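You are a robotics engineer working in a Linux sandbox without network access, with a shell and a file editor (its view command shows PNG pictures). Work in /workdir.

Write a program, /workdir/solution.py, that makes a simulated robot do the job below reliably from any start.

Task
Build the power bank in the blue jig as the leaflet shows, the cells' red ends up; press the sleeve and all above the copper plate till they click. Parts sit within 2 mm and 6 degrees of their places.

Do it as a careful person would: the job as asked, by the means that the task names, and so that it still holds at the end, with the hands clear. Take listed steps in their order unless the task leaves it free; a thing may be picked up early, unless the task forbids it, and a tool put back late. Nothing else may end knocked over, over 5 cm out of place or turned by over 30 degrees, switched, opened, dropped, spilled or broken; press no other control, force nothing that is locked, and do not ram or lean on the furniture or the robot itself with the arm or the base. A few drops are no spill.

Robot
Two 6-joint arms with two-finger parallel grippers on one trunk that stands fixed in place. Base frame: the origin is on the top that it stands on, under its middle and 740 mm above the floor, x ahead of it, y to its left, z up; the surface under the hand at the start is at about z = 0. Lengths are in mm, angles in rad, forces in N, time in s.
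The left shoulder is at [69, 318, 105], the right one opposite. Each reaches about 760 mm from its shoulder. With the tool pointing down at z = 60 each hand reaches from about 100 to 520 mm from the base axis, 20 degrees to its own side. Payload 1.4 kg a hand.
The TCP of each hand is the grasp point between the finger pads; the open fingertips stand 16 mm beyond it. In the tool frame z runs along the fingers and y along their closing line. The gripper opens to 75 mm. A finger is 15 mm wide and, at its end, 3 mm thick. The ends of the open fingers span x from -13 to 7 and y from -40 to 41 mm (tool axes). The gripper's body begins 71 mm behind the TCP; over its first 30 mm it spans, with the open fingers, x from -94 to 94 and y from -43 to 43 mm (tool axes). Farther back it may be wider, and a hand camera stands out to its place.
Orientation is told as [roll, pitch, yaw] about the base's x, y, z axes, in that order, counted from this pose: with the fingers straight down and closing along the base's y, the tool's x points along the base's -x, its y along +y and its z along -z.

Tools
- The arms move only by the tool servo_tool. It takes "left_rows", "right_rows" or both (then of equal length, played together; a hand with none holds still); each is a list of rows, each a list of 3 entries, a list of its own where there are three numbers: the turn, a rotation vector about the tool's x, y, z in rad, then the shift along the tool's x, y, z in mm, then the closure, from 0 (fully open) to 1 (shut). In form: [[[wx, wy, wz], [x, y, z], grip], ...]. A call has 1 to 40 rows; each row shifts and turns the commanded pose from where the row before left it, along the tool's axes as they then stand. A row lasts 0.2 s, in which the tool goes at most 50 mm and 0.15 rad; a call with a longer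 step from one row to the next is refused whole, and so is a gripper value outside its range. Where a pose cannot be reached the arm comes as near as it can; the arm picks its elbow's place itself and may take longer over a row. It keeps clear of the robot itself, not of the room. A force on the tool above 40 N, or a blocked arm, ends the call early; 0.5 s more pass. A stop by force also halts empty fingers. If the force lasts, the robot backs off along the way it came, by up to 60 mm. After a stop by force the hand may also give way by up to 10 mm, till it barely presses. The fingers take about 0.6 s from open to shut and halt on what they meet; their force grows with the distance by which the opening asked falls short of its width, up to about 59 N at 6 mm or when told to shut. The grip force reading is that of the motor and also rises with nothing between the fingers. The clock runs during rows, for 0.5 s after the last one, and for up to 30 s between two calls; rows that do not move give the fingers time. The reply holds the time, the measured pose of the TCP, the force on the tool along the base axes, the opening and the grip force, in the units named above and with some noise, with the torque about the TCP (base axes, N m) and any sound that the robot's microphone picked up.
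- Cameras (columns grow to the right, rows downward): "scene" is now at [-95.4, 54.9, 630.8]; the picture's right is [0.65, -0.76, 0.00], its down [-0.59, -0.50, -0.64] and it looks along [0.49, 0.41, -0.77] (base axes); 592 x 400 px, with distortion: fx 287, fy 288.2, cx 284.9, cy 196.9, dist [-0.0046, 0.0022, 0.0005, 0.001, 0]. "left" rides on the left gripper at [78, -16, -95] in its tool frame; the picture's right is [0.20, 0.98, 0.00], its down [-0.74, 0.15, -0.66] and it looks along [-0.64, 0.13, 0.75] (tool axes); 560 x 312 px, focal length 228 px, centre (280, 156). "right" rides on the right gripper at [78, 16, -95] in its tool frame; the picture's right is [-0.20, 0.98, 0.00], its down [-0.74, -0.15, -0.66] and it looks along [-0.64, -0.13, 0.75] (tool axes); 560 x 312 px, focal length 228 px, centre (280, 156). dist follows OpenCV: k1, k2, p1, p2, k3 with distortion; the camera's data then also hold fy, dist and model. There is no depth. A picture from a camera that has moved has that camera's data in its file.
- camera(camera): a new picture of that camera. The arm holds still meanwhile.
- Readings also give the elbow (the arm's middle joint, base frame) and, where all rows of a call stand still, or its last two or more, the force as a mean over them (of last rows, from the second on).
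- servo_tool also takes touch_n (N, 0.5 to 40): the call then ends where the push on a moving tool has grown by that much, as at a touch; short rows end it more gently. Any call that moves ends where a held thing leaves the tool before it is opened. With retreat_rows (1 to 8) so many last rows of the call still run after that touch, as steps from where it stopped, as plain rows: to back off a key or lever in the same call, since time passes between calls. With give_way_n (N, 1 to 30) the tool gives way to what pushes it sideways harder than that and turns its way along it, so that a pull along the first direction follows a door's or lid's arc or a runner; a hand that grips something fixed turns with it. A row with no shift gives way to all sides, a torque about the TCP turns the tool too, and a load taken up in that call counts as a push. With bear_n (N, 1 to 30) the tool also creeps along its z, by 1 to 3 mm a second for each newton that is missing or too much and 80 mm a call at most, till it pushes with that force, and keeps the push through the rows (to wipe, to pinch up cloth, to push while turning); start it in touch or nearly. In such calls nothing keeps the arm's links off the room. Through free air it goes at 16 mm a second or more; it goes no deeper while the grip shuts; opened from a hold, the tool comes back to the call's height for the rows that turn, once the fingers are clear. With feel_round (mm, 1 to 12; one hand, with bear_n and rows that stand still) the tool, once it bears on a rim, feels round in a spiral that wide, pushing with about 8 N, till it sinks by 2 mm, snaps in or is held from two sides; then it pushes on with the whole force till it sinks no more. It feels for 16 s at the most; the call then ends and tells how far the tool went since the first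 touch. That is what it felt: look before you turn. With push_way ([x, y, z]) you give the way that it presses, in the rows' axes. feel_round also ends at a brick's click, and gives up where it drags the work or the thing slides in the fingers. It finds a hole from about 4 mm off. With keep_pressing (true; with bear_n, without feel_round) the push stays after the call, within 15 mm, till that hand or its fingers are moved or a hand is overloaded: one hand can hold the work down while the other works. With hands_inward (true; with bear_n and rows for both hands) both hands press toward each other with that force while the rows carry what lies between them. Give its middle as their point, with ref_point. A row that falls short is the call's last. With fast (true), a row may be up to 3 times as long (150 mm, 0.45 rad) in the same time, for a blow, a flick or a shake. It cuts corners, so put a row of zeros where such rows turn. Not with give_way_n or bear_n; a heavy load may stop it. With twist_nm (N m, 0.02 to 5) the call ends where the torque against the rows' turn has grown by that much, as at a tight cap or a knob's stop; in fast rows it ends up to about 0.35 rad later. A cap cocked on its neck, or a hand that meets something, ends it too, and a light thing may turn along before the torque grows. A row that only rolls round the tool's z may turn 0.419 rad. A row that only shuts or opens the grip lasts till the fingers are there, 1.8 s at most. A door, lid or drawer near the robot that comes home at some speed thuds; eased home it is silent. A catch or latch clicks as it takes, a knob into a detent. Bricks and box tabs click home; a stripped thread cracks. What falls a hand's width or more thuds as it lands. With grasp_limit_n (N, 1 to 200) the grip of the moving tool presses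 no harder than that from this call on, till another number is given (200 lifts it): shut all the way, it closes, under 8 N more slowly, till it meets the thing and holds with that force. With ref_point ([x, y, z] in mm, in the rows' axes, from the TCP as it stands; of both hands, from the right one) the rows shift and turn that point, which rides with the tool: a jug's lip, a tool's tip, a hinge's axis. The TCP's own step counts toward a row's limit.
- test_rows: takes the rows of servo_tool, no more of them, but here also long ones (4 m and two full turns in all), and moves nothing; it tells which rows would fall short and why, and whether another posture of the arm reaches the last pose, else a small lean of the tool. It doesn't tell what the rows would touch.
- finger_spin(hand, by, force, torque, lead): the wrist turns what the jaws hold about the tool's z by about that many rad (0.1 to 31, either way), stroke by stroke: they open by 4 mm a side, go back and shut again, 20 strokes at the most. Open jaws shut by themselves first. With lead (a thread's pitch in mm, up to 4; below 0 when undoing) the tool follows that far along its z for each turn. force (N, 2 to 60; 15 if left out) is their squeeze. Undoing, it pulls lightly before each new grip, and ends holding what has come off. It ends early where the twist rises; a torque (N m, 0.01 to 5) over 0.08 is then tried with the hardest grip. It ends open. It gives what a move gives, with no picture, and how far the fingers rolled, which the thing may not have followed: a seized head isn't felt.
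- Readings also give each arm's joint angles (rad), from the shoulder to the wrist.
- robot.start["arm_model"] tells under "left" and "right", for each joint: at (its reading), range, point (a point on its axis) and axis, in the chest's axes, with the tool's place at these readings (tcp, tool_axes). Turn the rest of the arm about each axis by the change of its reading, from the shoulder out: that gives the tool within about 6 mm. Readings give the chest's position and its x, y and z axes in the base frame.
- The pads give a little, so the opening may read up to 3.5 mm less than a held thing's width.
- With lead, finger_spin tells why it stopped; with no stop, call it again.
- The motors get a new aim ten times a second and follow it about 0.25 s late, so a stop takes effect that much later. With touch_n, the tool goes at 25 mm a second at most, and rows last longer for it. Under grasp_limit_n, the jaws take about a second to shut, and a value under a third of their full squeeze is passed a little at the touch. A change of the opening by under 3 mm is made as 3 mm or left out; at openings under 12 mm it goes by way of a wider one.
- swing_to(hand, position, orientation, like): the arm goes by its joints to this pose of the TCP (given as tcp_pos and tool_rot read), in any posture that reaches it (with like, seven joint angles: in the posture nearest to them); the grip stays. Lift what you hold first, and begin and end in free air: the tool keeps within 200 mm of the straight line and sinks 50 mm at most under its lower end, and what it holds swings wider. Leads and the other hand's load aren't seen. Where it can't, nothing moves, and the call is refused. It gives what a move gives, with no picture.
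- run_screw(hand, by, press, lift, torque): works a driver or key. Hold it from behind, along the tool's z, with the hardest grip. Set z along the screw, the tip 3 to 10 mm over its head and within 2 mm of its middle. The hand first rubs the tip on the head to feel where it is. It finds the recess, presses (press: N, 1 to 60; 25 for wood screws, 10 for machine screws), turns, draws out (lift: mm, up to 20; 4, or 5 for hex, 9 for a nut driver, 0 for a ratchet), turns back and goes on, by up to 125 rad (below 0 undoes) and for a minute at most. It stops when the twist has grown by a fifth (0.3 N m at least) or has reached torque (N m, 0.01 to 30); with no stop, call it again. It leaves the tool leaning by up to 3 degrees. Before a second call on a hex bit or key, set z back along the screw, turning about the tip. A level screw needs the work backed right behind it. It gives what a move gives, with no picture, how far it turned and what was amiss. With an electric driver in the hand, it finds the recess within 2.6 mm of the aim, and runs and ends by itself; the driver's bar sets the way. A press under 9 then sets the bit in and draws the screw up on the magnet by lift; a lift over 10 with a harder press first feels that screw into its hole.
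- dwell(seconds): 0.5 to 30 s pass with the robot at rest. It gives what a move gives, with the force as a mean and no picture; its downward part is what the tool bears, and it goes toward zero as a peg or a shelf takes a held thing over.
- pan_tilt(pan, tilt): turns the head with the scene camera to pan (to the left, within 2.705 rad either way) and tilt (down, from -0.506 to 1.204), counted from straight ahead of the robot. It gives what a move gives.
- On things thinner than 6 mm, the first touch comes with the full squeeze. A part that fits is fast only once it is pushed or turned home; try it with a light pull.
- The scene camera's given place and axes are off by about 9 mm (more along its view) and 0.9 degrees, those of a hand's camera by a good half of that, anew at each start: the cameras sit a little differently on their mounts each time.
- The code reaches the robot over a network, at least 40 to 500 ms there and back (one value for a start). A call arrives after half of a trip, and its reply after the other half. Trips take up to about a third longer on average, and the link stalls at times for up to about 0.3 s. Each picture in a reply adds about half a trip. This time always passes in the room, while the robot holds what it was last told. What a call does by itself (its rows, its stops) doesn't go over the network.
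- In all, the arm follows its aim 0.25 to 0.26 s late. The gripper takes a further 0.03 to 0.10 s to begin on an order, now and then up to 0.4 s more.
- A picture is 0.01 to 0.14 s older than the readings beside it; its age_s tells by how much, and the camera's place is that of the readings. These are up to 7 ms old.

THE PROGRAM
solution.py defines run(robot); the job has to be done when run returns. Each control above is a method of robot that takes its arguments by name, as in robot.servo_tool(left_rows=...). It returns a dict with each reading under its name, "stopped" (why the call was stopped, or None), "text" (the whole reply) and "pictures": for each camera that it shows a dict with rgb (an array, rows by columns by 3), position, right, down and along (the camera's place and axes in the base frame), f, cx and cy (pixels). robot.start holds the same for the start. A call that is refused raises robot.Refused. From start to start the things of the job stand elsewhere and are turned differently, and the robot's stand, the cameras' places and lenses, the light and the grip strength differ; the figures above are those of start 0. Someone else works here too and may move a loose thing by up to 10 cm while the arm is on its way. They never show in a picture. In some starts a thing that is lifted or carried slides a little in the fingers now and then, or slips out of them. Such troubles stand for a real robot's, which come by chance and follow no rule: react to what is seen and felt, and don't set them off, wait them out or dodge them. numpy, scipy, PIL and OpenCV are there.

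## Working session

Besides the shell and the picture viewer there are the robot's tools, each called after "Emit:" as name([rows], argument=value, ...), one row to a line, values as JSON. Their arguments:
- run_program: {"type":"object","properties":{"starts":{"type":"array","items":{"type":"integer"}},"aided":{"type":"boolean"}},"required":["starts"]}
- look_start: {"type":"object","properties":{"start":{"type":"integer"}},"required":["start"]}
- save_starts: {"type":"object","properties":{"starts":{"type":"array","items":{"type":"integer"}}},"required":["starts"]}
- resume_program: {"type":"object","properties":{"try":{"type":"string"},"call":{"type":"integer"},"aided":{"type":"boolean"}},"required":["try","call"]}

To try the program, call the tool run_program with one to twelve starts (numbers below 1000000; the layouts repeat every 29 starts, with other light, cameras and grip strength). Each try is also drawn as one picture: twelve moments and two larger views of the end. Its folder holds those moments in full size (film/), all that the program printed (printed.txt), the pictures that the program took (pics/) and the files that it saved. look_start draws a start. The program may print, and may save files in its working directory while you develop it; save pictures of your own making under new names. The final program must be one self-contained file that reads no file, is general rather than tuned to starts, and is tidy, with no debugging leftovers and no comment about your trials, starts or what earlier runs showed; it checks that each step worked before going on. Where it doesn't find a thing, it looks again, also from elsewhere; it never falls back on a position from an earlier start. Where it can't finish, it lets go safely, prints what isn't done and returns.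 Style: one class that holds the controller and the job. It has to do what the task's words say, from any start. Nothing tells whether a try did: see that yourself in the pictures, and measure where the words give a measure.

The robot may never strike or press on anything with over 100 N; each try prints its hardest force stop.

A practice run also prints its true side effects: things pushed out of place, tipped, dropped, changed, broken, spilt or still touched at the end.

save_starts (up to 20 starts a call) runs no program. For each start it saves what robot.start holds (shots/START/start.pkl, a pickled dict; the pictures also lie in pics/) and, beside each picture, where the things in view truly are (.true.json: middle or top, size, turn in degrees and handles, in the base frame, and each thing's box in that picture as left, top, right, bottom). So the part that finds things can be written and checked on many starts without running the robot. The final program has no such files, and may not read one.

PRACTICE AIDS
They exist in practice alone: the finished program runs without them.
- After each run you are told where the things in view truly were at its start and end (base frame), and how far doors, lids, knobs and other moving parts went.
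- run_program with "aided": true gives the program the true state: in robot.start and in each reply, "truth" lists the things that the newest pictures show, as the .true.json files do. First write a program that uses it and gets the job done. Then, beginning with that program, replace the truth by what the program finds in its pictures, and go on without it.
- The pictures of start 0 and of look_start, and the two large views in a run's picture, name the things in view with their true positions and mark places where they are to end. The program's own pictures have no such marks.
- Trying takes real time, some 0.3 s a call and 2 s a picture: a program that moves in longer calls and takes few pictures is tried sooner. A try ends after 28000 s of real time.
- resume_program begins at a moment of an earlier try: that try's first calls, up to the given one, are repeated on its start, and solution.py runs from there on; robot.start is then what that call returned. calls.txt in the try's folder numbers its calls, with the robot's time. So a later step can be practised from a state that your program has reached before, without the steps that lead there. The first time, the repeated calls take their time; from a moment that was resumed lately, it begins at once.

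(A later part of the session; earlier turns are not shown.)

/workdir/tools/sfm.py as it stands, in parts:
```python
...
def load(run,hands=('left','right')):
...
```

```bash
cd /workdir && sed -n 261,490p src/50_hands.py
```

```text
            goal = arm.joints + self.give(arm) * force
            moved = self.follow(arm, [(arm.goal + goal) / 2, goal, goal], free=False)
            self.say("    press", force, gap(self.tool_at(arm, rest), self.tool_at(arm, arm.joints))[3:], self.robot.log[-1][2][arm.name + "_force"], self.clicks - heard)
            if not moved or self.clicks > heard or force >= most:
                break
        self.follow(arm, list(np.linspace(arm.goal, rest, 4)[1:]), free=False)
        return self.clicks > heard

    @staticmethod
    def spiral(radii, height):
        """Shifts along a level spiral that takes one turn from each radius to the next."""
        turns = np.arange(1, 8 * len(radii) - 7) / 8
        radius = np.interp(turns, np.arange(len(radii)), radii)
        return np.c_[radius * np.cos(2 * np.pi * turns), radius * np.sin(2 * np.pi * turns), np.full(len(turns), height)]

    def rub(self, arm, tool, rim, level):
        """Rubs the load round on the rim of its seat, which it touches at some level, till it has clearly sunk in."""
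        for radii in RUBS:
            on_rim = max(rim - 2.5, level - 2) < self.height_over(arm, tool) < rim + 4
            if not on_rim or not self.bear(arm, tool, self.spiral(radii, level + 0.3)):
                break
            self.say("    rub", radii[-1], gap(tool, self.tool_at(arm, arm.joints))[2:] * [57, 1, 1, 1] - [0, 0, 0, rim])

    def let_go(self, arm, opening):
        """Opens the fingers on a part that no longer bears; returns its name and pose."""
        self.relax(arm)
        name, place = arm.held[0], self.tool_at(arm, arm.joints) @ arm.held[1]
        self.set_fingers(arm, opening)
        arm.held = None
        return name, place

    def put_down(self, arm, place, opening):
        """Sets the held part down at a pose and enters it there; False if it could not be done."""
        if not self.hover(arm, place @ inverse(arm.held[1])) or not self.holds(arm):
            self.say("  NOWAY")
            self.failures.append((arm.name, place @ inverse(arm.held[1])))
            return False
        view = self.look(arm)
        load = self.sight_load(view, arm)
        self.show(view, [load], "put")
        tool, level = place @ inverse(arm.held[1]), np.inf
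        tool = raised(tool, max(-self.room_under(arm, tool), 0))
        if self.sink(arm, raised(tool, 9)) and self.holds(arm):
            level = self.touch(arm, tool, 0.5)
            level = self.touch(arm, tool, level - 1) if level < -2 else level
        self.say("  put", level)
        if level > 11 or not self.holds(arm):
            self.failures.append((arm.name, tool))
            self.rise(arm)
            return False
        name, actual = self.let_go(arm, opening)
        self.add(name, self.rested(name, actual, place[2, 3] * (place[2, 3] > 12 and place[2, 2] > 0.5)), *self.unrest(name))
        self.views = []
        self.rise(arm)
        return True

    def set_aside(self, plan):
        """Frees the hand of a part that did not get to its place: where it came from, else on a free spot."""
        arm, origin = plan.arm, plan.origin
        if not self.holds(arm) or self.put_down(arm, origin, plan.pick.opening):
            return
        rest = pose(-self.middle(Record(name=plan.thing.name, pose=origin)) * (1, 1, 0) - Z * self.level_of(plan.thing.name, origin)) @ origin
        places = [(cost, flat(*point, 0, k * np.pi / 6) @ rest) for cost, point in self.free_spots(plan.thing) for k in range(12)]
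        for _ in range(3):
            put = self.best_put(arm, plan.grasp, places, self.obstacles(arm), 15, 0, PLAN_LIMIT)
            if put.cost == np.inf or not self.holds(arm) or self.put_down(arm, put.place, put.opening):
                break
        if self.holds(arm):
            self.say("  ABANDON")
            tool, boxes = self.tool_at(arm, arm.joints), self.obstacles(arm)
            while (lower := self.reach(arm, raised(tool, -2), 0.0)) is not None and self.room(arm, lower, boxes) > 0:
                tool = raised(tool, -2)
            self.glide(arm, tool, 6)
            self.forget(Record(pose=self.let_go(arm, plan.pick.opening)[1]))
            self.rise(arm)

    # ------------------------------------------------------------------ seating

    def sight_stack(self, view, others):
        """The jig's pose as a view shows it by the parts on it, which have some play."""
        back = inverse(self.jig.pose)
        parts = [(part.name, back @ part.pose) for part in self.stack]
        others = others + self.before(view, parts, self.jig.pose, [(other.name, other.pose) for other in self.loose()], 5)
        whole = self.fit(view, parts, self.jig.pose, self.doubt_in(view, self.jig) + spread(0.1, 0.3, 0.7, 0.3), others, widths=(3, 2, 1, 0.6))
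        own = self.fit(view, parts[1:] or parts, whole.pose, spread(0.1, 0.6, 0.8, 0.3), others)
        self.say("  stack", whole.score, whole.count, gap(self.jig.pose, whole.pose) * [57, 57, 57, 1, 1, 1], own.score, own.count, gap(whole.pose, own.pose)[2:] * [57, 1, 1, 1])
        return own

    def aim(self, arm, offset):
        """The tool's pose that puts the held part at an offset from the jig, by a new picture."""
        view = self.look(arm)
        load = self.sight_load(view, arm)
        stack = self.sight_stack(view, [(arm.held[0], view.tool @ arm.held[1])])
        self.show(view, [load, stack], "aim " + arm.held[0])
        return stack.pose @ offset @ inverse(arm.held[1])

    def confined(self, arm, tool, offset):
        """Whether a picture shows the held part over its seat while the hand tugs it sideways."""
        level, way = self.height_over(arm, tool) + 0.3, unit(tool[:3, 0] * 0.6 + tool[:3, 1]) * (1, 1, 0)
        self.bear(arm, tool, [way * shift + Z * level for shift in (3, 6, 9, 9)], 0.7 * LIGHT)
        miss = gap(self.aim(arm, offset), self.tool_at(arm, arm.joints))[3:]
        self.say("  tug", miss)
        self.bear(arm, tool, [way * shift + Z * level for shift in (4, 0)])
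        return norm(miss[:2]) < 2.2

    def reseat_load(self, arm, height):
        """Corrects a small load's place by a felt height, along the line of sight, on which a picture tells little."""
        tool = self.tool_at(arm, arm.joints)
        ray = arm.taken[:3, 3] - arm.mount[:3, 3]
        arm.taken = pose(-ray * np.clip(height, -7, 7) / (tool[2, :3] @ ray)) @ arm.taken

    def insert(self, arm, tool, offset, width):
        """One attempt to bring the held part home from just over its seat; whether it worked."""
        name, part, heard = arm.held[0], PARTS[arm.held[0]], self.clicks
        stop = min(self.stop_over(arm, tool, width, self.obstacles(arm)), part.entry - 1.5)
        level = self.touch(arm, tool, part.entry + 0.5)
        self.say("    touch", gap(tool, self.tool_at(arm, arm.joints))[2:] * [57, 1, 1, 1] - [0, 0, 0, part.entry])
        self.rub(arm, tool, part.entry, level)
        for force in (1, 1.5, 2.5) if part.entry - stop > 4.5 else ():
            level = self.height_over(arm, tool)
            if not stop + 1.5 < level < part.entry - 1.2:
                break
            depths = np.linspace(level, stop + 2 * (stop > 7), int((level - stop) / 5) + 2)
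            self.bear(arm, tool, np.vstack([np.outer(depths, Z), self.spiral((4, 0), depths[-1])]), force * LIGHT)
        level = self.height_over(arm, tool)
        self.say("  down", stop, level)
        if not self.holds(arm):
            return False
        if self.small(name):
            if self.clicks == heard and not (level < part.entry + 4 and self.press(arm, 24)):
                self.reseat_load(arm, (level - part.entry) * (not -1.5 - 2 * (name == "button") < level - part.entry < 1.5))
            return self.clicks > heard
        if level > part.entry + 4:
            return False
        if part.click and name != "port cover":
            return self.clicks > heard or self.press(arm)
        if name in ("cell", "copper plate"):
            return level < 0.6 * part.entry
        return self.confined(arm, tool, offset)

    def work_in(self, plan, offset):
        """Brings the held part from above the stack into its seat, in several attempts; whether it is there."""
        arm, name = plan.arm, plan.thing.name
        part, tool = PARTS[name], self.aim(arm, offset)
        aside = self.jig.pose[:3, :3] @ (2, np.copysign(3, offset[1, 3]), 0) * (name == "cell")
        if aside.any():
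            self.glide(arm, pose(aside + Z * self.height_over(arm, tool)) @ tool)
        self.sink(arm, pose(aside + Z * (part.entry + 6)) @ tool)
        for yaw in YAW_TRIALS if part.turns else (0, 0, 0):
            if not self.holds(arm):
                break
            tool = self.aim(arm, offset @ flat(0, 0, 0, yaw))
            self.mark("aimed " + name)
            if self.insert(arm, tool, offset, plan.grasp.width):
                return True
            self.say("  AGAIN", name)
            self.relax(arm)
            self.glide(arm, raised(tool, max(self.height_over(arm, tool), part.entry) + 7), 4)
        return False

    def push_cover(self, arm, tool):
        """Presses the port cover home with shut fingers: it is too low to be pressed while it is held."""
        top = raised(tool, self.models["port cover"].top - PARTS["port cover"].tip)
        self.set_fingers(arm, 0)
        self.sink(arm, raised(top, 9))
        for _ in range(2):
            if self.touch(arm, top, 2) < 8 and self.press(arm):
                break
        self.rise(arm, self.stack_top() + 20)
        self.set_fingers(arm, 40)

    def seat(self, plan, seat):
        """Brings the held part to its seat, presses it if it is to click, and lets go; False if it is not there."""
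        arm, name, heard = plan.arm, plan.thing.name, self.clicks
        part, offset = PARTS[name], inverse(self.jig.pose) @ seat
        above = max(self.stack_top() + 8 - seat[2, 3], part.entry + 15)
        if not self.hover(arm, raised(seat @ inverse(arm.held[1]), above)) or not self.holds(arm):
            self.say("  NOWAY")
            self.failures.append((arm.name, seat @ plan.grasp.tool))
            return False
        home, tool = self.work_in(plan, offset), self.tool_at(arm, arm.joints)
        if not home and self.holds(arm):
            plan.refused = True
            self.rise(arm, self.stack_top() + 12)
            return False
        if home:
            self.let_go(arm, plan.put.opening)
        thing = self.add(name, seat, built=True)
        self.rise(arm, max(self.stack_top(), seat[2, 3] + self.models[name].top) + 12)
        miss = self.check(arm, thing, 0 if home else self.models[name].fair)
        if name == "port cover" and home and self.in_place(miss) and self.clicks == heard:
            self.push_cover(arm, tool)
            miss = self.check(arm, thing, 0)
        if self.in_place(miss) and (self.clicks > heard or not part.click):
            self.stack.append(thing)
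            return True
        self.say("  NOT SEATED", name, miss)
        self.forget(thing)
        if miss is not None:
            self.add(name, flat(*nudge(seat, miss)[:3, 3], yaw_of(nudge(seat, miss))), *self.unrest(name))
        return False

    @staticmethod
    def in_place(miss):
        return miss is not None and norm(miss[:2]) < 0.13 and norm(miss[3:5]) < 3.5 and -4 < miss[5] < 5.5

    def check(self, arm, thing, least):
        """How far a part that has left the hand is from its seat, by up to three views; None if none shows it."""
        parts, miss = [(thing.name, np.eye(4))], None
        for number in range(3):
            if number and not self.go_round(arm, thing, arm.joints):
                break
            view = self.look(arm)
            moved = self.sight_stack(view, [(thing.name, thing.pose)]).pose @ inverse(self.jig.pose)
            others, seat = [(part.name, moved @ part.pose) for part in self.stack], moved @ thing.pose
            near = self.grade(view, parts, self.fit(view, parts, seat, spread(2, 2, 1, 3), others, widths=(3, 2, 1, 0.6)), others)
            far = self.locate(view, parts, seat, spread(4, 4, 4, 4), 9, 0.08 * (not self.small(thing.name)), others)
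            found = far if far.score > near.score + 0.2 else near
            self.say("  check", found.score, found.quality, found.count, gap(seat, found.pose) * [57, 57, 57, 1, 1, 1], far.score)
            self.show(view, [found], "check " + thing.name)
            if found.score > 0.25 and found.quality >= least:
                miss = gap(seat, found.pose)
                if self.in_place(miss):
                    break
        return miss
```

```bash
cd /workdir && cat src/20_vision.py
```

```text
    # ------------------------------------------------------------------ models

    @staticmethod
    def rim_of(layer):
        """The corners of a layer's outline, counter-clockwise."""
        radius = min(layer.corner, layer.length / 2, layer.width / 2)
        half = np.array([layer.length, layer.width]) / 2 - radius
        steps = int(np.clip(radius * 2, 4, 12)) if radius else 0
        points = []
        for quarter, signs in enumerate(((1, 1), (-1, 1), (-1, -1), (1, -1))):
            angles = (quarter + np.linspace(0, 1, steps + 1)) * np.pi / 2
            points += list(half * signs + radius * np.c_[np.cos(angles), np.sin(angles)])
        points = np.array(points) + (layer.x, layer.y)
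        return points[norm(points - np.roll(points, 1, 0)) > 1e-6]

    def model_of(self, layers):
        """A shape's height map, for sight lines and clearances, and samples of its edges."""
        half = np.max([[abs(k.x) + k.length / 2, abs(k.y) + k.width / 2] for k in layers], 0) + 1
        heights = np.full(np.ceil(half[::-1] * 2 * GRID).astype(int), -1.0, np.float32)
        paints, rims, posts = np.full(heights.shape, 99, np.uint8), [], []
        for index, layer in enumerate(layers):
            points = self.rim_of(layer)
            polygon, colour = [np.int32(((points + half) * GRID - 0.5) * 16)], list(COLOURS).index(layer.colour)
            level = layer.high if layer.kind != "hole" else layer.low or -1
            if layer.kind != "mark" and level > heights[int((layer.y + half[1]) * GRID), int((layer.x + half[0]) * GRID)] or layer.kind == "hole":
                cv2.fillPoly(heights, polygon, level, shift=4)
            cv2.fillPoly(paints, polygon, 99 if layer.kind == "hole" and layer.length < 60 or level < 0 else colour, shift=4)
            sides = np.roll(points, -1, 0) - points
            normals = unit(sides[:, ::-1] * (1, -1)) * (-1 if layer.kind == "hole" else 1)
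            along = np.r_[0, np.cumsum(norm(sides))]
            count = int(max(12, along[-1] / SPACING))
            marks = (np.arange(count) + 0.5) * along[-1] / count
            side = np.searchsorted(along, marks) - 1
            places = points[side] + unit(sides[side]) * (marks - along[side])[:, None]
            outline = layer.kind != "hole" and (index == 0 or layer.colour != layers[0].colour)
            outline = outline and layer.colour not in ("steel", "wood")
            tags = [layer.low, layer.high, colour, outline, index]
            rims.append(np.c_[places, normals[side], np.tile(tags, (count, 1))])
            if layer.kind == "solid" and layer.high - layer.low > 3:
                posts.append(np.c_[points, normals, np.tile(tags, (len(points), 1)),
                                   np.roll(normals, 1, 0)])
        top, spots = max(k.high for k in layers), []
        for colour in np.setdiff1d(paints, 99):
            cells = np.argwhere(cv2.erode(np.uint8(paints == colour), np.ones((11, 11))))
            cells = cells[self.chance.permutation(len(cells))[:len(cells) // 400 + 16]]
            spots.append(np.c_[(cells[:, ::-1] + 0.5) / GRID - half, heights[tuple(cells.T)], np.full(len(cells), colour)])
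        return Record(half=half, top=top, heights=heights, inner=cv2.erode(heights, np.ones((4, 4))),
                      rims=np.vstack(rims), posts=np.vstack(posts or [np.zeros((0, 11))]),
                      spots=np.vstack(spots), radius=norm(half - 1), fair=0.2 + 0.9 / norm(half - 1), boxes=self.boxes_of(layers), skin=self.skin_of(layers[0], top))

    def skin_of(self, layer, top):
        """Points on the hull of a shape, for its clearance while it is carried."""
        corners = self.rim_of(layer)
        sides = zip(corners, np.roll(corners, -1, 0))
        rim = np.vstack([np.linspace(a, b, int(norm(b - a) / 8) + 1, endpoint=False) for a, b in sides])
        rim = rim[::2] if layer.length < 30 else rim
        return np.vstack([np.c_[rim, np.full(len(rim), z)] for z in np.linspace(layer.low, top, int(top / 25) + 2)])

    @staticmethod
    def height_at(model, heights, points):
        cells = ((points[..., :2] + model.half) * GRID).astype(int)
        return heights[np.clip(cells[..., 1], 0, heights.shape[0] - 1),
                       np.clip(cells[..., 0], 0, heights.shape[1] - 1)]

    def hides(self, name, place, eye, points):
        """Which of the points the shape hides from the eye."""
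        model, back = self.models[name], inverse(place)
        start = carry(back, points)
        ray = unit(carry(back, eye) - start) + 1e-9
        limits = (np.array([np.r_[-model.half, 0], np.r_[model.half, model.top]])[:, None] - start) / ray
        near = np.maximum(limits.min(0).max(1), 1.0)
        far = np.minimum(limits.max(0).min(1), norm(eye - points))
        hidden = far > near
        if hidden.any():
            near, far = near[hidden, None], far[hidden, None]
            steps = near + (far - near) * np.linspace(0, 1, int((far - near).max() / 1.2) + 2)
            path = start[hidden, None] + steps[..., None] * ray[hidden, None]
            below = path[..., 2] < self.height_at(model, model.inner, path) - 0.2
            hidden[hidden] = (below & (path[..., 2] > 0.2)).any(1)
        return hidden

    @staticmethod
    def finger_corners(opening):
        """The corners of both fingers' sections: front inner, front outer, back outer, back inner."""
        corners = FINGER[:, [[1, 3, 0], [1, 4, 0], [2, 4, 0], [2, 3, 0]]] + Y * opening / 2
        return np.array([corners, corners * (1, -1, 1)])

    def finger_edges(self, opening):
        """Edge rows of the open fingers' outline, in the tool frame."""
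        rows = []
        for corners in self.finger_corners(opening):
            line = corners[[2, 1, 0, 0, 0, 1, 2], [1, 1, 1, 0, 3, 3, 3]]
            for first, second, count in zip(line, line[1:], (10, 14, 3, 6, 14, 8)):
                points = first + (np.arange(count)[:, None] + 0.5) / count * (second - first)
                tags = np.r_[unit(second - first), corners[1].mean(0) - (first + second) / 2,
                             list(COLOURS).index("finger"), 1, 0]
                rows.append(np.c_[points, np.tile(tags, (count, 1))])
        return np.vstack(rows)

    def edges_of(self, name, place, view):
        """Rows of point, tangent, way into the shape, colour, outline flag, layer for its edges."""
        rows = self.finger_edges(view.opening) if name == "fingers" else self.own_edges(name, place, view)
        rows[:, :9] = (rows[:, :9].reshape(-1, 3) @ place[:3, :3].T).reshape(-1, 9)
        rows[:, :3] += place[:3, 3]
        return rows

    def own_edges(self, name, place, view):
        model, eye = self.models[name], carry(inverse(place), view.pose[:3, 3])
        scale = view.f / norm(eye - Z * model.top / 2)
        rims = model.rims[::int(max(1, 2.2 / (SPACING * scale)))]
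        normal = np.c_[rims[:, 2:4], np.zeros(len(rims))]
        tangent, tags = np.cross(Z, normal), rims[:, 6:9]
        low, high = np.c_[rims[:, :2], rims[:, 4]], np.c_[rims[:, :2], rims[:, 5]]
        facing = (unit(eye - high) * normal).sum(1)
        wall = facing * (rims[:, 5] - rims[:, 4]) * scale
        above, under = eye[2] > rims[:, 5], (eye[2] < 0) & (rims[:, 4] == 0)
        upper = np.c_[high, tangent, np.where(above[:, None], -normal, -Z), tags]
        upper[(wall > 0) & above, 10] = 0
        lower = np.c_[low, tangent, np.where(wall[:, None] > 0, Z, -normal), tags]
        lower[(wall > 0) & under, 10] = 0
        rows = [upper[np.where(above, (wall <= 0) | (wall > 2.2), wall > 0)], lower[(wall > 0) | under]]
        posts = model.posts
        sight = unit(eye[:2] - posts[:, :2])
        after, before = (sight * posts[:, 2:4]).sum(1), (sight * posts[:, 9:11]).sum(1)
        for post in posts[after * before < 0]:
            count = int(max(2, (post[5] - post[4]) * min(1 / SPACING, scale / 2.5)))
            inward = np.r_[-post[2:4] - post[9:11], 0]
            inward -= unit(np.r_[eye[:2] - post[:2], 0]) * (inward[:2] @ unit(eye[:2] - post[:2]))
            levels = post[4] + (post[5] - post[4]) * (np.arange(count) + 0.5) / count
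            rows.append(np.c_[np.tile(post[:2], (count, 1)), levels,
                              np.tile(np.r_[Z, inward, post[6:9]], (count, 1))])
        return np.vstack(rows)

    # ------------------------------------------------------------------ pictures

    def view_of(self, camera, picture):
        rgb, f = np.asarray(picture["rgb"]), picture["f"]
        centre = np.array([picture["cx"], picture["cy"]]) - 0.5
        if "dist" in picture:
            lens = np.array([[f, 0, centre[0]], [0, picture["fy"], centre[1]], [0, 0, 1]])
            even = np.array([[f, 0, centre[0]], [0, f, centre[1]], [0, 0, 1]])
            rgb = cv2.undistort(rgb, lens, np.array(picture["dist"], float), None, even)
        image = cv2.GaussianBlur(rgb.astype(np.float32), (0, 0), 0.5)
        logs = np.log(cv2.GaussianBlur(image, (0, 0), 0.5) + 10)
        tones = np.dstack([logs[..., 0] - logs[..., 1], logs[..., 2] - logs[..., 1], logs.mean(2)])
        sample = tones[::3, ::3].reshape(-1, 3)
        casts = self.casts.setdefault(camera, [])
        wood = np.array([0.16, -0.29, 4.75])
        for _ in range(4):
            near = sample[(norm(sample[:, :2] - wood[:2]) < 0.11) & (sample[:, 2] > 3.9)]
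            wood = np.median(near, 0) if len(near) > 300 else wood
        casts.append(wood)
        tones -= np.median(casts, 0) - (0.16, -0.29, 0)
        tones = np.dstack([tones, cv2.GaussianBlur(tones[..., 0] + tones[..., 1], (0, 0), 1.0)])
        left, _, right = np.linalg.svd(np.c_[picture["right"], picture["down"], picture["along"]])
        told = pose(picture["position"], left @ right)
        return Record(camera=camera, image=image, tones=tones, f=f, centre=centre, told=told,
                      pose=told, free=np.ones(rgb.shape[:2], np.uint8), maps={}, seen=[], denied=[])

    def mask_fingers(self, view, margin=3):
        view.free[:] = 1
        rail = np.array(list(itertools.product((-30, 12), (-62, 62), (-60, -70))))
        pieces = [corners[k:k + 2].reshape(-1, 3) for corners in self.finger_corners(view.opening)
                  for k in range(len(FINGER) - 2)]
        for piece in pieces + [rail]:
            cv2.fillConvexPoly(view.free, cv2.convexHull(np.int32(
                np.rint(self.project(view, carry(view.tool, piece))))), 0)
        view.free = cv2.erode(view.free, np.ones((2 * margin + 1,) * 2))

    @staticmethod
    def project(view, points):
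        local = (points - view.pose[:3, 3]) @ view.pose[:3, :3]
        return view.centre + view.f * local[..., :2] / np.maximum(local[..., 2:], 5)

    @staticmethod
    def unproject(view, pixel, height):
        ray = view.pose[:3, :3] @ np.r_[(np.asarray(pixel) - view.centre) / view.f, 1]
        return view.pose[:3, 3] + ray * (height - view.pose[2, 3]) / min(ray[2], -0.02)

    @staticmethod
    def lookup(image, pixels, *first):
        cells = np.rint(pixels).astype(int)
        return image[(*first, np.clip(cells[..., 1], 0, image.shape[len(first)] - 1),
                      np.clip(cells[..., 0], 0, image.shape[len(first) + 1] - 1))]

    @staticmethod
    def likeness(tones, colour):
        """How well tones match a colour (a name or an array of indices), from 0 to 1."""
        ranges = COLOUR_TABLE[list(COLOURS).index(colour) if isinstance(colour, str) else colour]
        like = 1
        for index, soft in enumerate((0.08, 0.08, 0.25, 0.05)):
            tone, low, high = tones[..., index], ranges[..., index, 0], ranges[..., index, 1]
            like = np.minimum(like, 1 - np.maximum(low - tone, tone - high) / soft)
        return np.maximum(like, 0)

    def colour_map(self, view, colour):
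        if colour not in view.maps:
            tones = view.tones
            if colour == "glint":
                light = np.uint8(np.clip(tones[::2, ::2, 2] * 80 + 128, 0, 255))
                round_about = cv2.resize(cv2.medianBlur(light, 21), view.free.shape[::-1]) / 80 - 1.6
                tones = tones - round_about[..., None] * (0, 0, 1, 0)
            view.maps[colour] = np.float32(self.likeness(tones, colour))
        return view.maps[colour]

    @staticmethod
    def edge_maps(view):
        """Edge strength in eight directions, widened by a pixel."""
        if "edges" not in view.maps:
            across, down = (cv2.Sobel(view.image, -1, *order) / 8 for order in ((1, 0), (0, 1)))
            light, maps = view.image.mean(2) + 30, []
            for angle in np.arange(8) * np.pi / 8:
                normal = norm(across * np.cos(angle) + down * np.sin(angle))
                tangent = norm(down * np.cos(angle) - across * np.sin(angle))
                strength = np.float32(np.maximum(normal - tangent, 0) / light) ** 2
                strength = cv2.dilate(strength / (strength + EDGE ** 2), np.ones((3, 3)))
                maps.append(cv2.GaussianBlur(strength, (0, 0), 0.7))
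            view.maps["edges"] = np.uint8(np.array(maps) * 255)
        return view.maps["edges"]

    def before(self, view, parts, place, others, reach):
        """Those of the other shapes that may hide some of a group from a view."""
        def ball(name, where):
            model = self.models[name]
            return carry(where, Z * model.top / 2) - view.pose[:3, 3], np.hypot(model.radius, model.top / 2)

        def hiding(ray, radius, target, size):
            along = np.clip(ray @ target / (target @ target), 0, 1)
            return norm(ray - along * target) < radius + along * (size + reach)

        targets = [ball(name, place @ offset) for name, offset in parts]
        return [other for other in others if any(hiding(*ball(*other), *target) for target in targets)]

    def seen_edges(self, view, parts, place, others=()):
        """The edge samples of a rigid group that the view shows, with their pixels and normals."""
        placed = [(name, place @ offset) for name, offset in parts]
        rows = np.vstack([self.edges_of(name, where, view) for name, where in placed])
        total = len(rows)
        for name, where in placed + list(others):
            if name in self.models:
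                rows = rows[~self.hides(name, where, view.pose[:3, 3], rows[:, :3])]
                total = len(rows) if any(where is own for _, own in placed) else total
        pixels = self.project(view, rows[:, :3])
        along = self.project(view, rows[:, :3] + 0.1 * rows[:, 3:6]) - pixels
        normals = unit(along[:, ::-1] * (1, -1))
        inward = ((self.project(view, rows[:, :3] + 0.1 * rows[:, 6:9]) - pixels) * normals).sum(1)
        normals[inward > 0] *= -1
        shown = ((pixels > 2) & (pixels < np.array(view.free.shape[::-1]) - 3)).all(1)
        shown &= self.lookup(view.free, pixels) > 0
        return Record(rows=rows[shown], pixels=pixels[shown], normals=normals[shown],
                      share=shown.sum() / max(total, 1))

    def edge_offers(self, view, seen, reach):
        """Offsets along each sample's normal at which the picture has an edge, and their merit."""
        steps = np.arange(-reach - 2, reach + 2.1, 0.5)
        path = np.float32(seen.pixels[:, None] + steps[:, None] * seen.normals[:, None])
        tangent = np.float32(seen.normals[:, None, ::-1] * (1, -1))
        profile = sum(cv2.remap(view.image, path + shift * tangent, None, cv2.INTER_LINEAR,
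                                borderMode=cv2.BORDER_REPLICATE) for shift in (-1, 0, 1)) / 3
        slope = norm(profile[:, 2:] - profile[:, :-2])
        before, peak, after = slope[:, 2:-4], slope[:, 3:-3], slope[:, 4:-2]
        offsets = steps[4:-4] + 0.25 * (before - after) / np.minimum(before - 2 * peak + after, -1e-6)
        strength = (peak / (profile[:, 4:-4].mean(2) + 30)) ** 2
        tones = cv2.remap(view.tones, path, None, cv2.INTER_LINEAR, borderMode=cv2.BORDER_REPLICATE)
        like = self.likeness(tones, seen.rows[:, 9].astype(int)[:, None])
        inside = np.maximum(like[:, :-8], like[:, 1:-7])
        merit = strength / (strength + EDGE ** 2) * (0.1 + 0.9 * inside)
        merit *= np.where(seen.rows[:, 10:11] > 0, 1 - 0.6 * like[:, 8:], 0.7)
        return offsets, merit * ((peak > before) & (peak >= after))

    @staticmethod
    def slopes(view, seen, origin):
        """How far each sample moves along its normal, in pixels, for a twist about the origin."""
        local = (seen.rows[:, :3] - view.pose[:3, 3]) @ view.pose[:3, :3]
        push = np.c_[seen.normals, -(seen.normals * local[:, :2]).sum(1) / local[:, 2]]
        push = (push * view.f / local[:, 2:]) @ view.pose[:3, :3].T
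        return np.c_[np.cross(seen.rows[:, :3] - origin, push), push]

    def fit(self, view, parts, start, doubt, others=(), first=None, widths=(2.0, 1.0, 0.6)):
        """Fits a rigid group's edges to the view, from a pose with the covariance `doubt`."""
        place = start if first is None else first
        prior = np.diag(np.r_[np.zeros(6), BLEED ** -2])
        prior[:6, :6] = np.linalg.inv(doubt)
        found = Record(pose=place, doubt=doubt, weight=np.zeros((6, 6)), score=0.0, share=0.0, count=0)
        for width in widths:
            seen = self.seen_edges(view, parts, place, others)
            if len(seen.rows) < 6:
                return found
            offsets, merit = self.edge_offers(view, seen, np.ceil(2 * width + 1))
            slopes, shift = np.c_[self.slopes(view, seen, place[:3, 3]), seen.rows[:, 10]], np.zeros(7)
            noise = 0.35 ** 2 * max(1.0, len(slopes) / 30)
            for _ in range(4):
                pull = merit * np.exp(-0.5 * ((offsets - (slopes @ shift)[:, None]) / width) ** 2)
                best = np.arange(len(pull)), pull.argmax(1)
                weight = slopes.T * pull[best] @ slopes / noise
                shift = np.linalg.solve(weight + prior, slopes.T @ (pull[best] * offsets[best]) / noise
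                                        + prior[:, :6] @ gap(place, start))
            place = nudge(place, shift[:6])
        weight = weight[:6, :6] - np.outer(weight[6, :6], weight[6, :6]) / (weight[6, 6] + prior[6, 6])
        return Record(pose=place, doubt=np.linalg.inv(weight + prior[:6, :6]), weight=weight, share=seen.share,
                      score=pull[best].sum() / np.where(seen.rows[:, 10] > 0, 1, 0.7).sum(),
                      count=len(slopes), seen=seen, pull=pull[best], miss=offsets[best] - slopes @ shift)

    def search(self, view, parts, start, reach, swing, others=(), axes=np.eye(3)):
        """The best few poses, with their scores, within `reach` along two axes and `swing` round the third."""
        step = 2.4 * norm(start[:3, 3] - view.pose[:3, 3]) / view.f
        radius = max(self.models[name].radius if name in self.models else 50 for name, _ in parts)
        line = np.arange(-np.ceil(reach / step), np.ceil(reach / step) + 1) * step
        shifts = np.array(list(itertools.product(line, line))) @ axes[:, :2].T
        count = int(np.ceil(swing * radius / (1.5 * step)))
        edges, found = self.edge_maps(view), []
        for angle in np.linspace(-swing, swing, 2 * count + 1):
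            place = nudge(start, np.r_[axes[:, 2] * angle, 0, 0, 0])
            seen = self.seen_edges(view, parts, place, others)
            if len(seen.rows) < 6:
                continue
            some = np.unique(np.linspace(0, len(seen.rows) - 1, 130).astype(int))
            rows, normals = seen.rows[some], seen.normals[some]
            pixels = self.project(view, rows[:, :3] + shifts[:, None])
            way = np.rint(np.arctan2(normals[:, 1], normals[:, 0]) * 8 / np.pi).astype(int) % 8
            merit = self.lookup(edges, pixels, way) / 255
            for index in np.unique(rows[:, 9]).astype(int):
                own, like = rows[:, 9] == index, self.colour_map(view, list(COLOURS)[index])
                inside, outside = (self.lookup(like, pixels[:, own] + k * normals[own]) for k in (-2.0, 2.5))
                merit[:, own] *= (0.1 + 0.9 * inside) * np.where(rows[own, 10] > 0, 1 - 0.6 * outside, 0.7)
            scores = np.where(self.lookup(view.free, pixels) > 0, merit, 0.2).mean(1)
            found += [(scores[k], nudge(place, np.r_[0, 0, 0, shifts[k]])) for k in np.argsort(-scores)[:6]]
        best = []
        for score, place in sorted(found, key=lambda entry: -entry[0]):
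            apart = (gap(place, other) * np.r_[[radius] * 3, 1, 1, 1] for _, other in best)
            if all(norm(twist) > 2.5 * step for twist in apart):
                best.append((score, place))
                if len(best) == 3:
                    break
        return best

    def fill(self, view, name, place, others=()):
        """How well the faces of a shape show their colours, from 0 to 1."""
        model, eye = self.models[name], carry(inverse(place), view.pose[:3, 3])
        scale = view.f / norm(eye)
        walls = model.rims[(model.rims[:, 8] == 0) & (model.rims[:, 6] != list(COLOURS).index("steel"))][::1 + int(model.radius / 20)]
        facing = (unit(eye - np.c_[walls[:, :2], walls[:, 5]])[:, :2] * walls[:, 2:4]).sum(1)
        walls = walls[(facing > 0.3) & (facing * (walls[:, 5] - walls[:, 4]) * scale > 4)]
        mirrors = (model.spots[:, 3] == list(COLOURS).index("steel")) & (place[2, 2] < 0.5)
        spots = np.vstack([np.c_[walls[:, :2], walls[:, 4:6] @ (1 - k, k), walls[:, 6]] for k in (0.4, 0.7)]
                          + [model.spots[~mirrors]] * int(unit(eye - Z * model.top)[2] > 0.3))
        points = carry(place, spots[:, :3])
        pixels = self.project(view, points)
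        shown = (self.lookup(view.free, pixels) > 0) & ((pixels > 0) & (pixels < view.free.shape[::-1])).all(1)
        for other, where in [(name, place)] + list(others):
            shown[shown] = ~self.hides(other, where, view.pose[:3, 3], points[shown])
        colours = spots[shown, 3].astype(int)
        like = self.likeness(self.lookup(view.tones, pixels[shown]), colours)
        each = [like[colours == colour].mean() for colour in np.unique(colours) if (colours == colour).sum() > 5]
        return like.mean() * (0.4 + 0.6 * min(1.0, min(each) / 0.5)) if each else 0.8

    def grade(self, view, parts, found, others=()):
        """Gives a fit its quality, from its edges and from the colours of its first part."""
        found.fill = self.fill(view, parts[0][0], found.pose @ parts[0][1], others)
        found.quality = found.score * found.fill ** 1.5 * min(1.0, found.count / 15)
        return found

    def locate(self, view, parts, start, doubt, reach, swing, others=()):
        """Searches round a pose and fits the most promising places; gives the best fit."""
        others = self.before(view, parts, start, others, reach)
        fits = [self.grade(view, parts, self.fit(view, parts, start, doubt, others, first), others)
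                for _, first in self.search(view, parts, start, reach, swing, others) or [(0, start)]]
        return max(fits, key=lambda found: found.quality)
```

```bash
cd /workdir && ls -t tools dev | head -50; grep -ln "streak\|sheen" tools/*.py dev/*.py /tmp/*.py 2>/dev/null; cat tools/ed.py; cat tools/disc.py
```

```text
tools:
stops.py
trc.py
discsum.py
disc.py
raw.py
layouts.py
first.py
ed.py
plan2.py
plans.py
smallq.py
torch.py
lg.sh
btn.py
body5.py
body4.py
body3.py
body2.py
body.py
sum.py
cells.py
tr.py
aimtruth.py
sh.py
z.py
cmd.py
calls.py
build.py
rep4.sh
jerr.py
rep.py
replay.py
tones.py
rep5.sh
walls.py
gt.py
segs.py
orthoshots.py
fingerfit.py
eba.py
eba0.py
ortho.py
crop.py
ba2.py
armfit.py
sfm.py
fingermask.py
kin0.py
mont.py
import re
def sub(f,a,b,n=1):
    p='/workdir/src/'+f;s=open(p).read()
    assert s.count(a)>=1,(f,a[:60]);assert n!=1 or s.count(a)==1,(f,'multi',a[:60])
    open(p,'w').write(s.replace(a,b))
def fn(f,name,new):
    """replace a whole method"""
    p='/workdir/src/'+f;s=open(p).read()
    m=re.search(r'(    @staticmethod\n)?    def %s\(.*?(?=\n    @staticmethod\n|\n    def |\n    # ---|\Z)'%name,s,re.S);assert m,name
    open(p,'w').write(s[:m.start()]+(new.strip('\n')+'\n' if new else '')+s[m.end()+(not new):])
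"""disc.py out names RUN...: per-view discovery of small parts in the survey views; true and false fits"""
exec(open('/workdir/dev/vis.py').read())
import re
out=sys.argv[1];names=sys.argv[2].replace('_',' ').split(',');KEY={'button':'button cap','torch':'torch module','indicator':'charge indicator','port cover':'port cover'}
LAY=pickle.load(open('/workdir/dev/layouts.pkl','rb'));rows=[]
def crop(w,px,r=20):
    im=cv2.getRectSubPix(np.clip(w.image,0,255).astype(np.uint8),(2*r,2*r),tuple(map(float,px)))
    return (255*np.clip(im/200,0,1)**.7).astype(np.uint8)[::-1,::-1,::-1]
for run in sys.argv[3:]:
    txt=open(rundir(run)+'/log.txt').read();m=re.search(r'MARK (\d+) surveyed',txt)
    if not m: continue
    n=int(m.group(1));v=V(run,n);v.dropped=set();L=getlog(run);npic=sum(x[0]=='camera' for x in L[:n]);v.casts={}
    v.walls=[(p@pose(Z*50*(h[2]==200 and 'old'!='')) if h[2]==200 and p[2,3]<110 else p,h,c) for p,h,c in v.walls]
    T={}
    for x in L[:n]:
        for t in x[2].get('truth') or []: T.setdefault(t['name'],t)
    T={**LAY[int(run.split('start')[1])%29],**T}
    v.things=[t for t in v.things if t.proof>=SURE and t.name not in names]
    for w in loadviews(v,run,only=set(range(1,min(npic,36)))):
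        v.mask_fingers(w)
        for name in names:
            t=T.get(KEY[name]);fits=[]
            def try_out(view,name,guesses,reach,mask):
                f=v.best_fits(view,name,guesses,reach)
                if f: fits.append(f[0])
            v.try_out=try_out;v.discover(w,name)
            mid=lambda f:carry(f.pose,Z*v.models[name].top/2)
            if t:
                p=np.array(t['centre'],float);px=v.project(w,p);d=norm(p-w.pose[:3,3])
                vis=v.shows(w,p,330) and (px>8).all() and (px<(552,304)).all() and v.lookup(cv2.erode(w.free,np.ones((9,9))),px) and not any(v.hides(o,pl,w.pose[:3,3],p[None]+0.)[0] for o,pl in v.around() if o not in('bottom cap',))
                hit=[f for f in fits if norm(v.project(w,mid(f))-px)<9*228/d+3];fits=[f for f in fits if not any(f is h for h in hit)]
                if vis:
                    f=max(hit,key=lambda f:f.quality,default=None)
                    rows.append(dict(run=run,k=w.k,name=name,true=True,d=d,tilt=t['tilt'],q=f.quality if f else -1,s=f.score if f else 0,fill=f.fill if f else 0,z=f.pose[2,2] if f else 0,pose=f and f.pose,im=crop(w,px)))
            for f in fits:
                if f.quality>v.models[name].fair-0.05 and t: rows.append(dict(run=run,k=w.k,name=name,true=False,d=norm(mid(f)-w.pose[:3,3]),q=f.quality,s=f.score,fill=f.fill,z=f.pose[2,2],pose=f.pose,im=crop(w,v.project(w,mid(f)))))
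    pickle.dump(rows,open(f'/workdir/dev/{out}.pkl','wb'))
```

```bash
cd /workdir && cp -r src dev/src_028 && cat dev/vis.py && cat tools/discsum.py && cat tools/stops.py && python -c "
import pickle,collections
r=pickle.load(open('dev/d0.pkl','rb'));print(collections.Counter((x['run'],) for x in r));print(collections.Counter((x['name'],x['true']) for x in r))"; ls dev/*.pkl
```

```text
import sys,pickle,numpy as np,cv2,glob,os,time
exec(''.join(open(f).read() for f in sorted(glob.glob('/workdir/src/[0-9]*.py'))))
np.set_printoptions(precision=2,suppress=True,linewidth=170)
I4=np.eye(4)
VERB=[0]
def _say(self,*a):
    if VERB[0]: print(*[round(float(x),2) if isinstance(x,(float,np.floating)) else x for x in a])
PowerBank.say=_say;PowerBank.show=lambda *a:None;PowerBank.mark=lambda s,t:None
def rundir(run): return glob.glob(f'/workdir/runs/{run}*')[0]
class _P(dict):
    def __getitem__(s,k): return cv2.imdecode(s['png'],1) if k=='rgb' and dict.get(s,'rgb') is None else dict.__getitem__(s,k)
def getlog(run):
    L=pickle.load(open(rundir(run)+'/log.pkl','rb'))
    for n,kw,r in L:
        if r.get('pictures'): r['pictures']={k:_P(p) for k,p in r['pictures'].items()}
    return L
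def V(run=None,state=None):
    st=getlog(run)[0][2] if run else pickle.load(open('/workdir/shots/11/start.pkl','rb'))
    if len(st.get('pictures') or {})<3: st=pickle.load(open('/workdir/shots/11/start.pkl','rb'))
    v=PowerBank(Record(start=st))
    if state:
        fs=sorted(glob.glob(rundir(run)+'/state_*.pkl'),key=lambda f:int(f.split('_')[-1][:-4]))
        v.__dict__.update(pickle.load(open(fs[-1] if state=='last' else rundir(run)+f'/state_{state}.pkl','rb')))
    return v
def loadviews(v,run,scene=False,only=None):
    L=getlog(run);last=L[0][2];out=[];k=0
    for n,kw,r in L:
        if 'clock' in r: last=r
        if n=='camera':
            k+=1
            if only and k not in only: continue
            for h,p in r['pictures'].items():
                if h=='scene' and not scene: continue
                w=v.view_of(h,p);w.name=f'{run[:3]}/{k}';w.k=k;w.truth=r.get('truth')
                if h!='scene':
                    arm=v.arms[h];w.joints=v.joints_for(arm,w.told@inverse(arm.mount));w.opening=last[h+'_opening'];v.place_view(w)
                out.append(w)
    return out
def overlay(v,view,fits,sc=3,pad=25,box=None,gam=.75,title='',dots=True,full=False):
    px=np.vstack(([] if full else [f.seen.pixels for f in fits if f.count]) or [np.array([[0,0],[599,399]])])
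    lo=np.maximum(px.min(0)-pad,0).astype(int);hi=np.minimum(px.max(0)+pad,view.free.shape[::-1]).astype(int)
    if box: sc=min(box[0]/(hi[0]-lo[0]),box[1]/(hi[1]-lo[1]))
    im=(255*np.clip(view.image[lo[1]:hi[1],lo[0]:hi[0]]/235,0,1)**gam).astype(np.uint8)[...,::-1]
    im=cv2.resize(im,None,fx=sc,fy=sc,interpolation=cv2.INTER_CUBIC)
    for f in fits:
        if not f.count or not dots: continue
        for p,w in zip(f.seen.pixels,f.pull):
            cv2.circle(im,tuple(np.rint(((p-lo+.5)*sc-.5)*16).astype(int)),14 if sc>1.6 else 6,(0,255,0) if w>.25 else (255,0,255),-1,cv2.LINE_AA,4)
    if view.camera!='scene': im=im[::-1,::-1].copy()
    cv2.putText(im,title,(3,12),0,.42,(0,255,255))
    return im
def tile(ims,cols,out='/workdir/view/a.png'):
    w=max(i.shape[1] for i in ims);h=max(i.shape[0] for i in ims)
    M=np.zeros((h*((len(ims)+cols-1)//cols),w*cols,3),np.uint8)
    for k,i in enumerate(ims): M[k//cols*h:k//cols*h+i.shape[0],k%cols*w:k%cols*w+i.shape[1]]=i
    cv2.imwrite(out,M)
def upgrade(v):
    for h,a in v.arms.items():
        if len(a.errors)==16: a.errors=np.r_[a.errors[:10],0,0,0,a.errors[10:]];a.slot=ERRORS*(h=='right')
    for s in v.sightings:
        for x in s.seen: x.trust=1
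    v.calibrate(1);v.calibrate(1);v.calibrate(6);return v
exec(open('/workdir/dev/vis.py').read())
R=sum([pickle.load(open(f,'rb')) for f in glob.glob(f'/workdir/dev/{sys.argv[1]}?.pkl')],[]);v=V()
for name in sorted({r['name'] for r in R}):
    fair=v.models[name].fair;T=[r for r in R if r['name']==name and r['true']];F=[r for r in R if r['name']==name and not r['true']]
    print(name,'fair %.2f'%fair,'false>fair+.05:',sum(r['q']>fair+.05 for r in F),'>+.15',sum(r['q']>fair+.15 for r in F),'>+.25',sum(r['q']>fair+.25 for r in F))
    for lab,sel in (('stand',lambda r:r['tilt']<45),('lying',lambda r:r['tilt']>=45)):
        for a,b in((0,200),(200,260),(260,330)):
            q=np.array([r['q'] for r in T if sel(r) and a<=r['d']<b])
            if len(q): print('  ',lab,a,'n',len(q),'none',(q<0).sum(),'ok',(q>fair+.05).sum(),'q',np.percentile(q[q>=0],[10,50,90]) if (q>=0).any() else '','wrong stance',sum((abs(r['z'])>.5)!=(r['tilt']<45) for r in T if sel(r) and a<=r['d']<b and r['q']>fair+.05))
if len(sys.argv)>2:
    name=sys.argv[2].replace('_',' ');fair=v.models[name].fair
    S=sorted([r for r in R if r['name']==name and r['true'] and r['q']<fair+.05 and r['d']<290],key=lambda r:r['run']) if sys.argv[3]=='miss' else sorted([r for r in R if r['name']==name and not r['true']],key=lambda r:-r['q'])[:60]
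    S=S[::len(S)//60+1];ims=[]
    for r in S:
        im=cv2.resize(r['im'],None,fx=3,fy=3,interpolation=cv2.INTER_CUBIC).copy();cv2.putText(im,'%s:%s/%d z%.0f'%(r['run'][1:3],r['run'][-2:],r['k'],r['z']),(1,10),0,.38,(0,255,255));cv2.putText(im,'s%.2f f%.2f'%(r['s'],r['fill']),(1,116),0,.38,(0,255,255));ims.append(im)
    tile(ims,10)
"""stops.py RUN...: refusals, blocks and leanings with the model's clearances"""
exec(open('/workdir/dev/vis.py').read())
import re
for run in sys.argv[1:]:
    v=V(run,'last');L=getlog(run);c0=int(re.search(r'CALL0=(\d+)',open(rundir(run)+'/log.txt').read()[:200]).group(1))
    for i,(n,kw,r) in enumerate(L):
        if 'left_tcp_pos' not in r or n not in('servo_tool','swing_to'): continue
        odd=[k+' '+str(x) for k,x in r.items() if 'out of reach' in k or 'leant' in k]+([r['stopped']] if r['stopped'] else [])
        if not odd: continue
        h=kw.get('hand') or ('left' if 'left_rows' in kw else 'right');arm=v.arms[h];v.read(r);o=[a for a in v.arms.values() if a is not arm][0]
        B=v.boxes(v.fixtures(arm));b=v.balls_of(arm,arm.joints,arm.opening);D=v.measure(B,b[:,:3])-b[:,3];k=np.unravel_index(D.argmin(),D.shape)
        print(run[-2:],i+c0,h[0],arm.joints.round(2),'g%.0f'%v.guard(arm,arm.joints,arm.opening),'d%.0f box%d/%d ball%d'%(D.min(),k[0],len(B.corners),k[1]),'other off %.2f'%np.abs(o.joints-PARK).max(),re.sub(r'.*would meet|; the comm.*|.*hand\):','',' '.join(odd))[:70],'LEANT' if 'leant' in str(odd) else '')
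dev/ba11.pkl
dev/body.pkl
dev/body2.pkl
dev/d0a.pkl
dev/d0b.pkl
dev/eba11.pkl
dev/eba11b.pkl
dev/layouts.pkl
dev/q_button.pkl
dev/q_torch.pkl
dev/sfm11.pkl
dev/sfm12.pkl
dev/sfm16.pklTraceback (most recent call last):
  File "<string>", line 3, in <module>
    r=pickle.load(open('dev/d0.pkl','rb'));print(collections.Counter((x['run'],) for x in r));print(collections.Counter((x['name'],x['true']) for x in r))
                  ~~~~^^^^^^^^^^^^^^^^^^^
FileNotFoundError: [Errno 2] No such file or directory: 'dev/d0.pkl'
```

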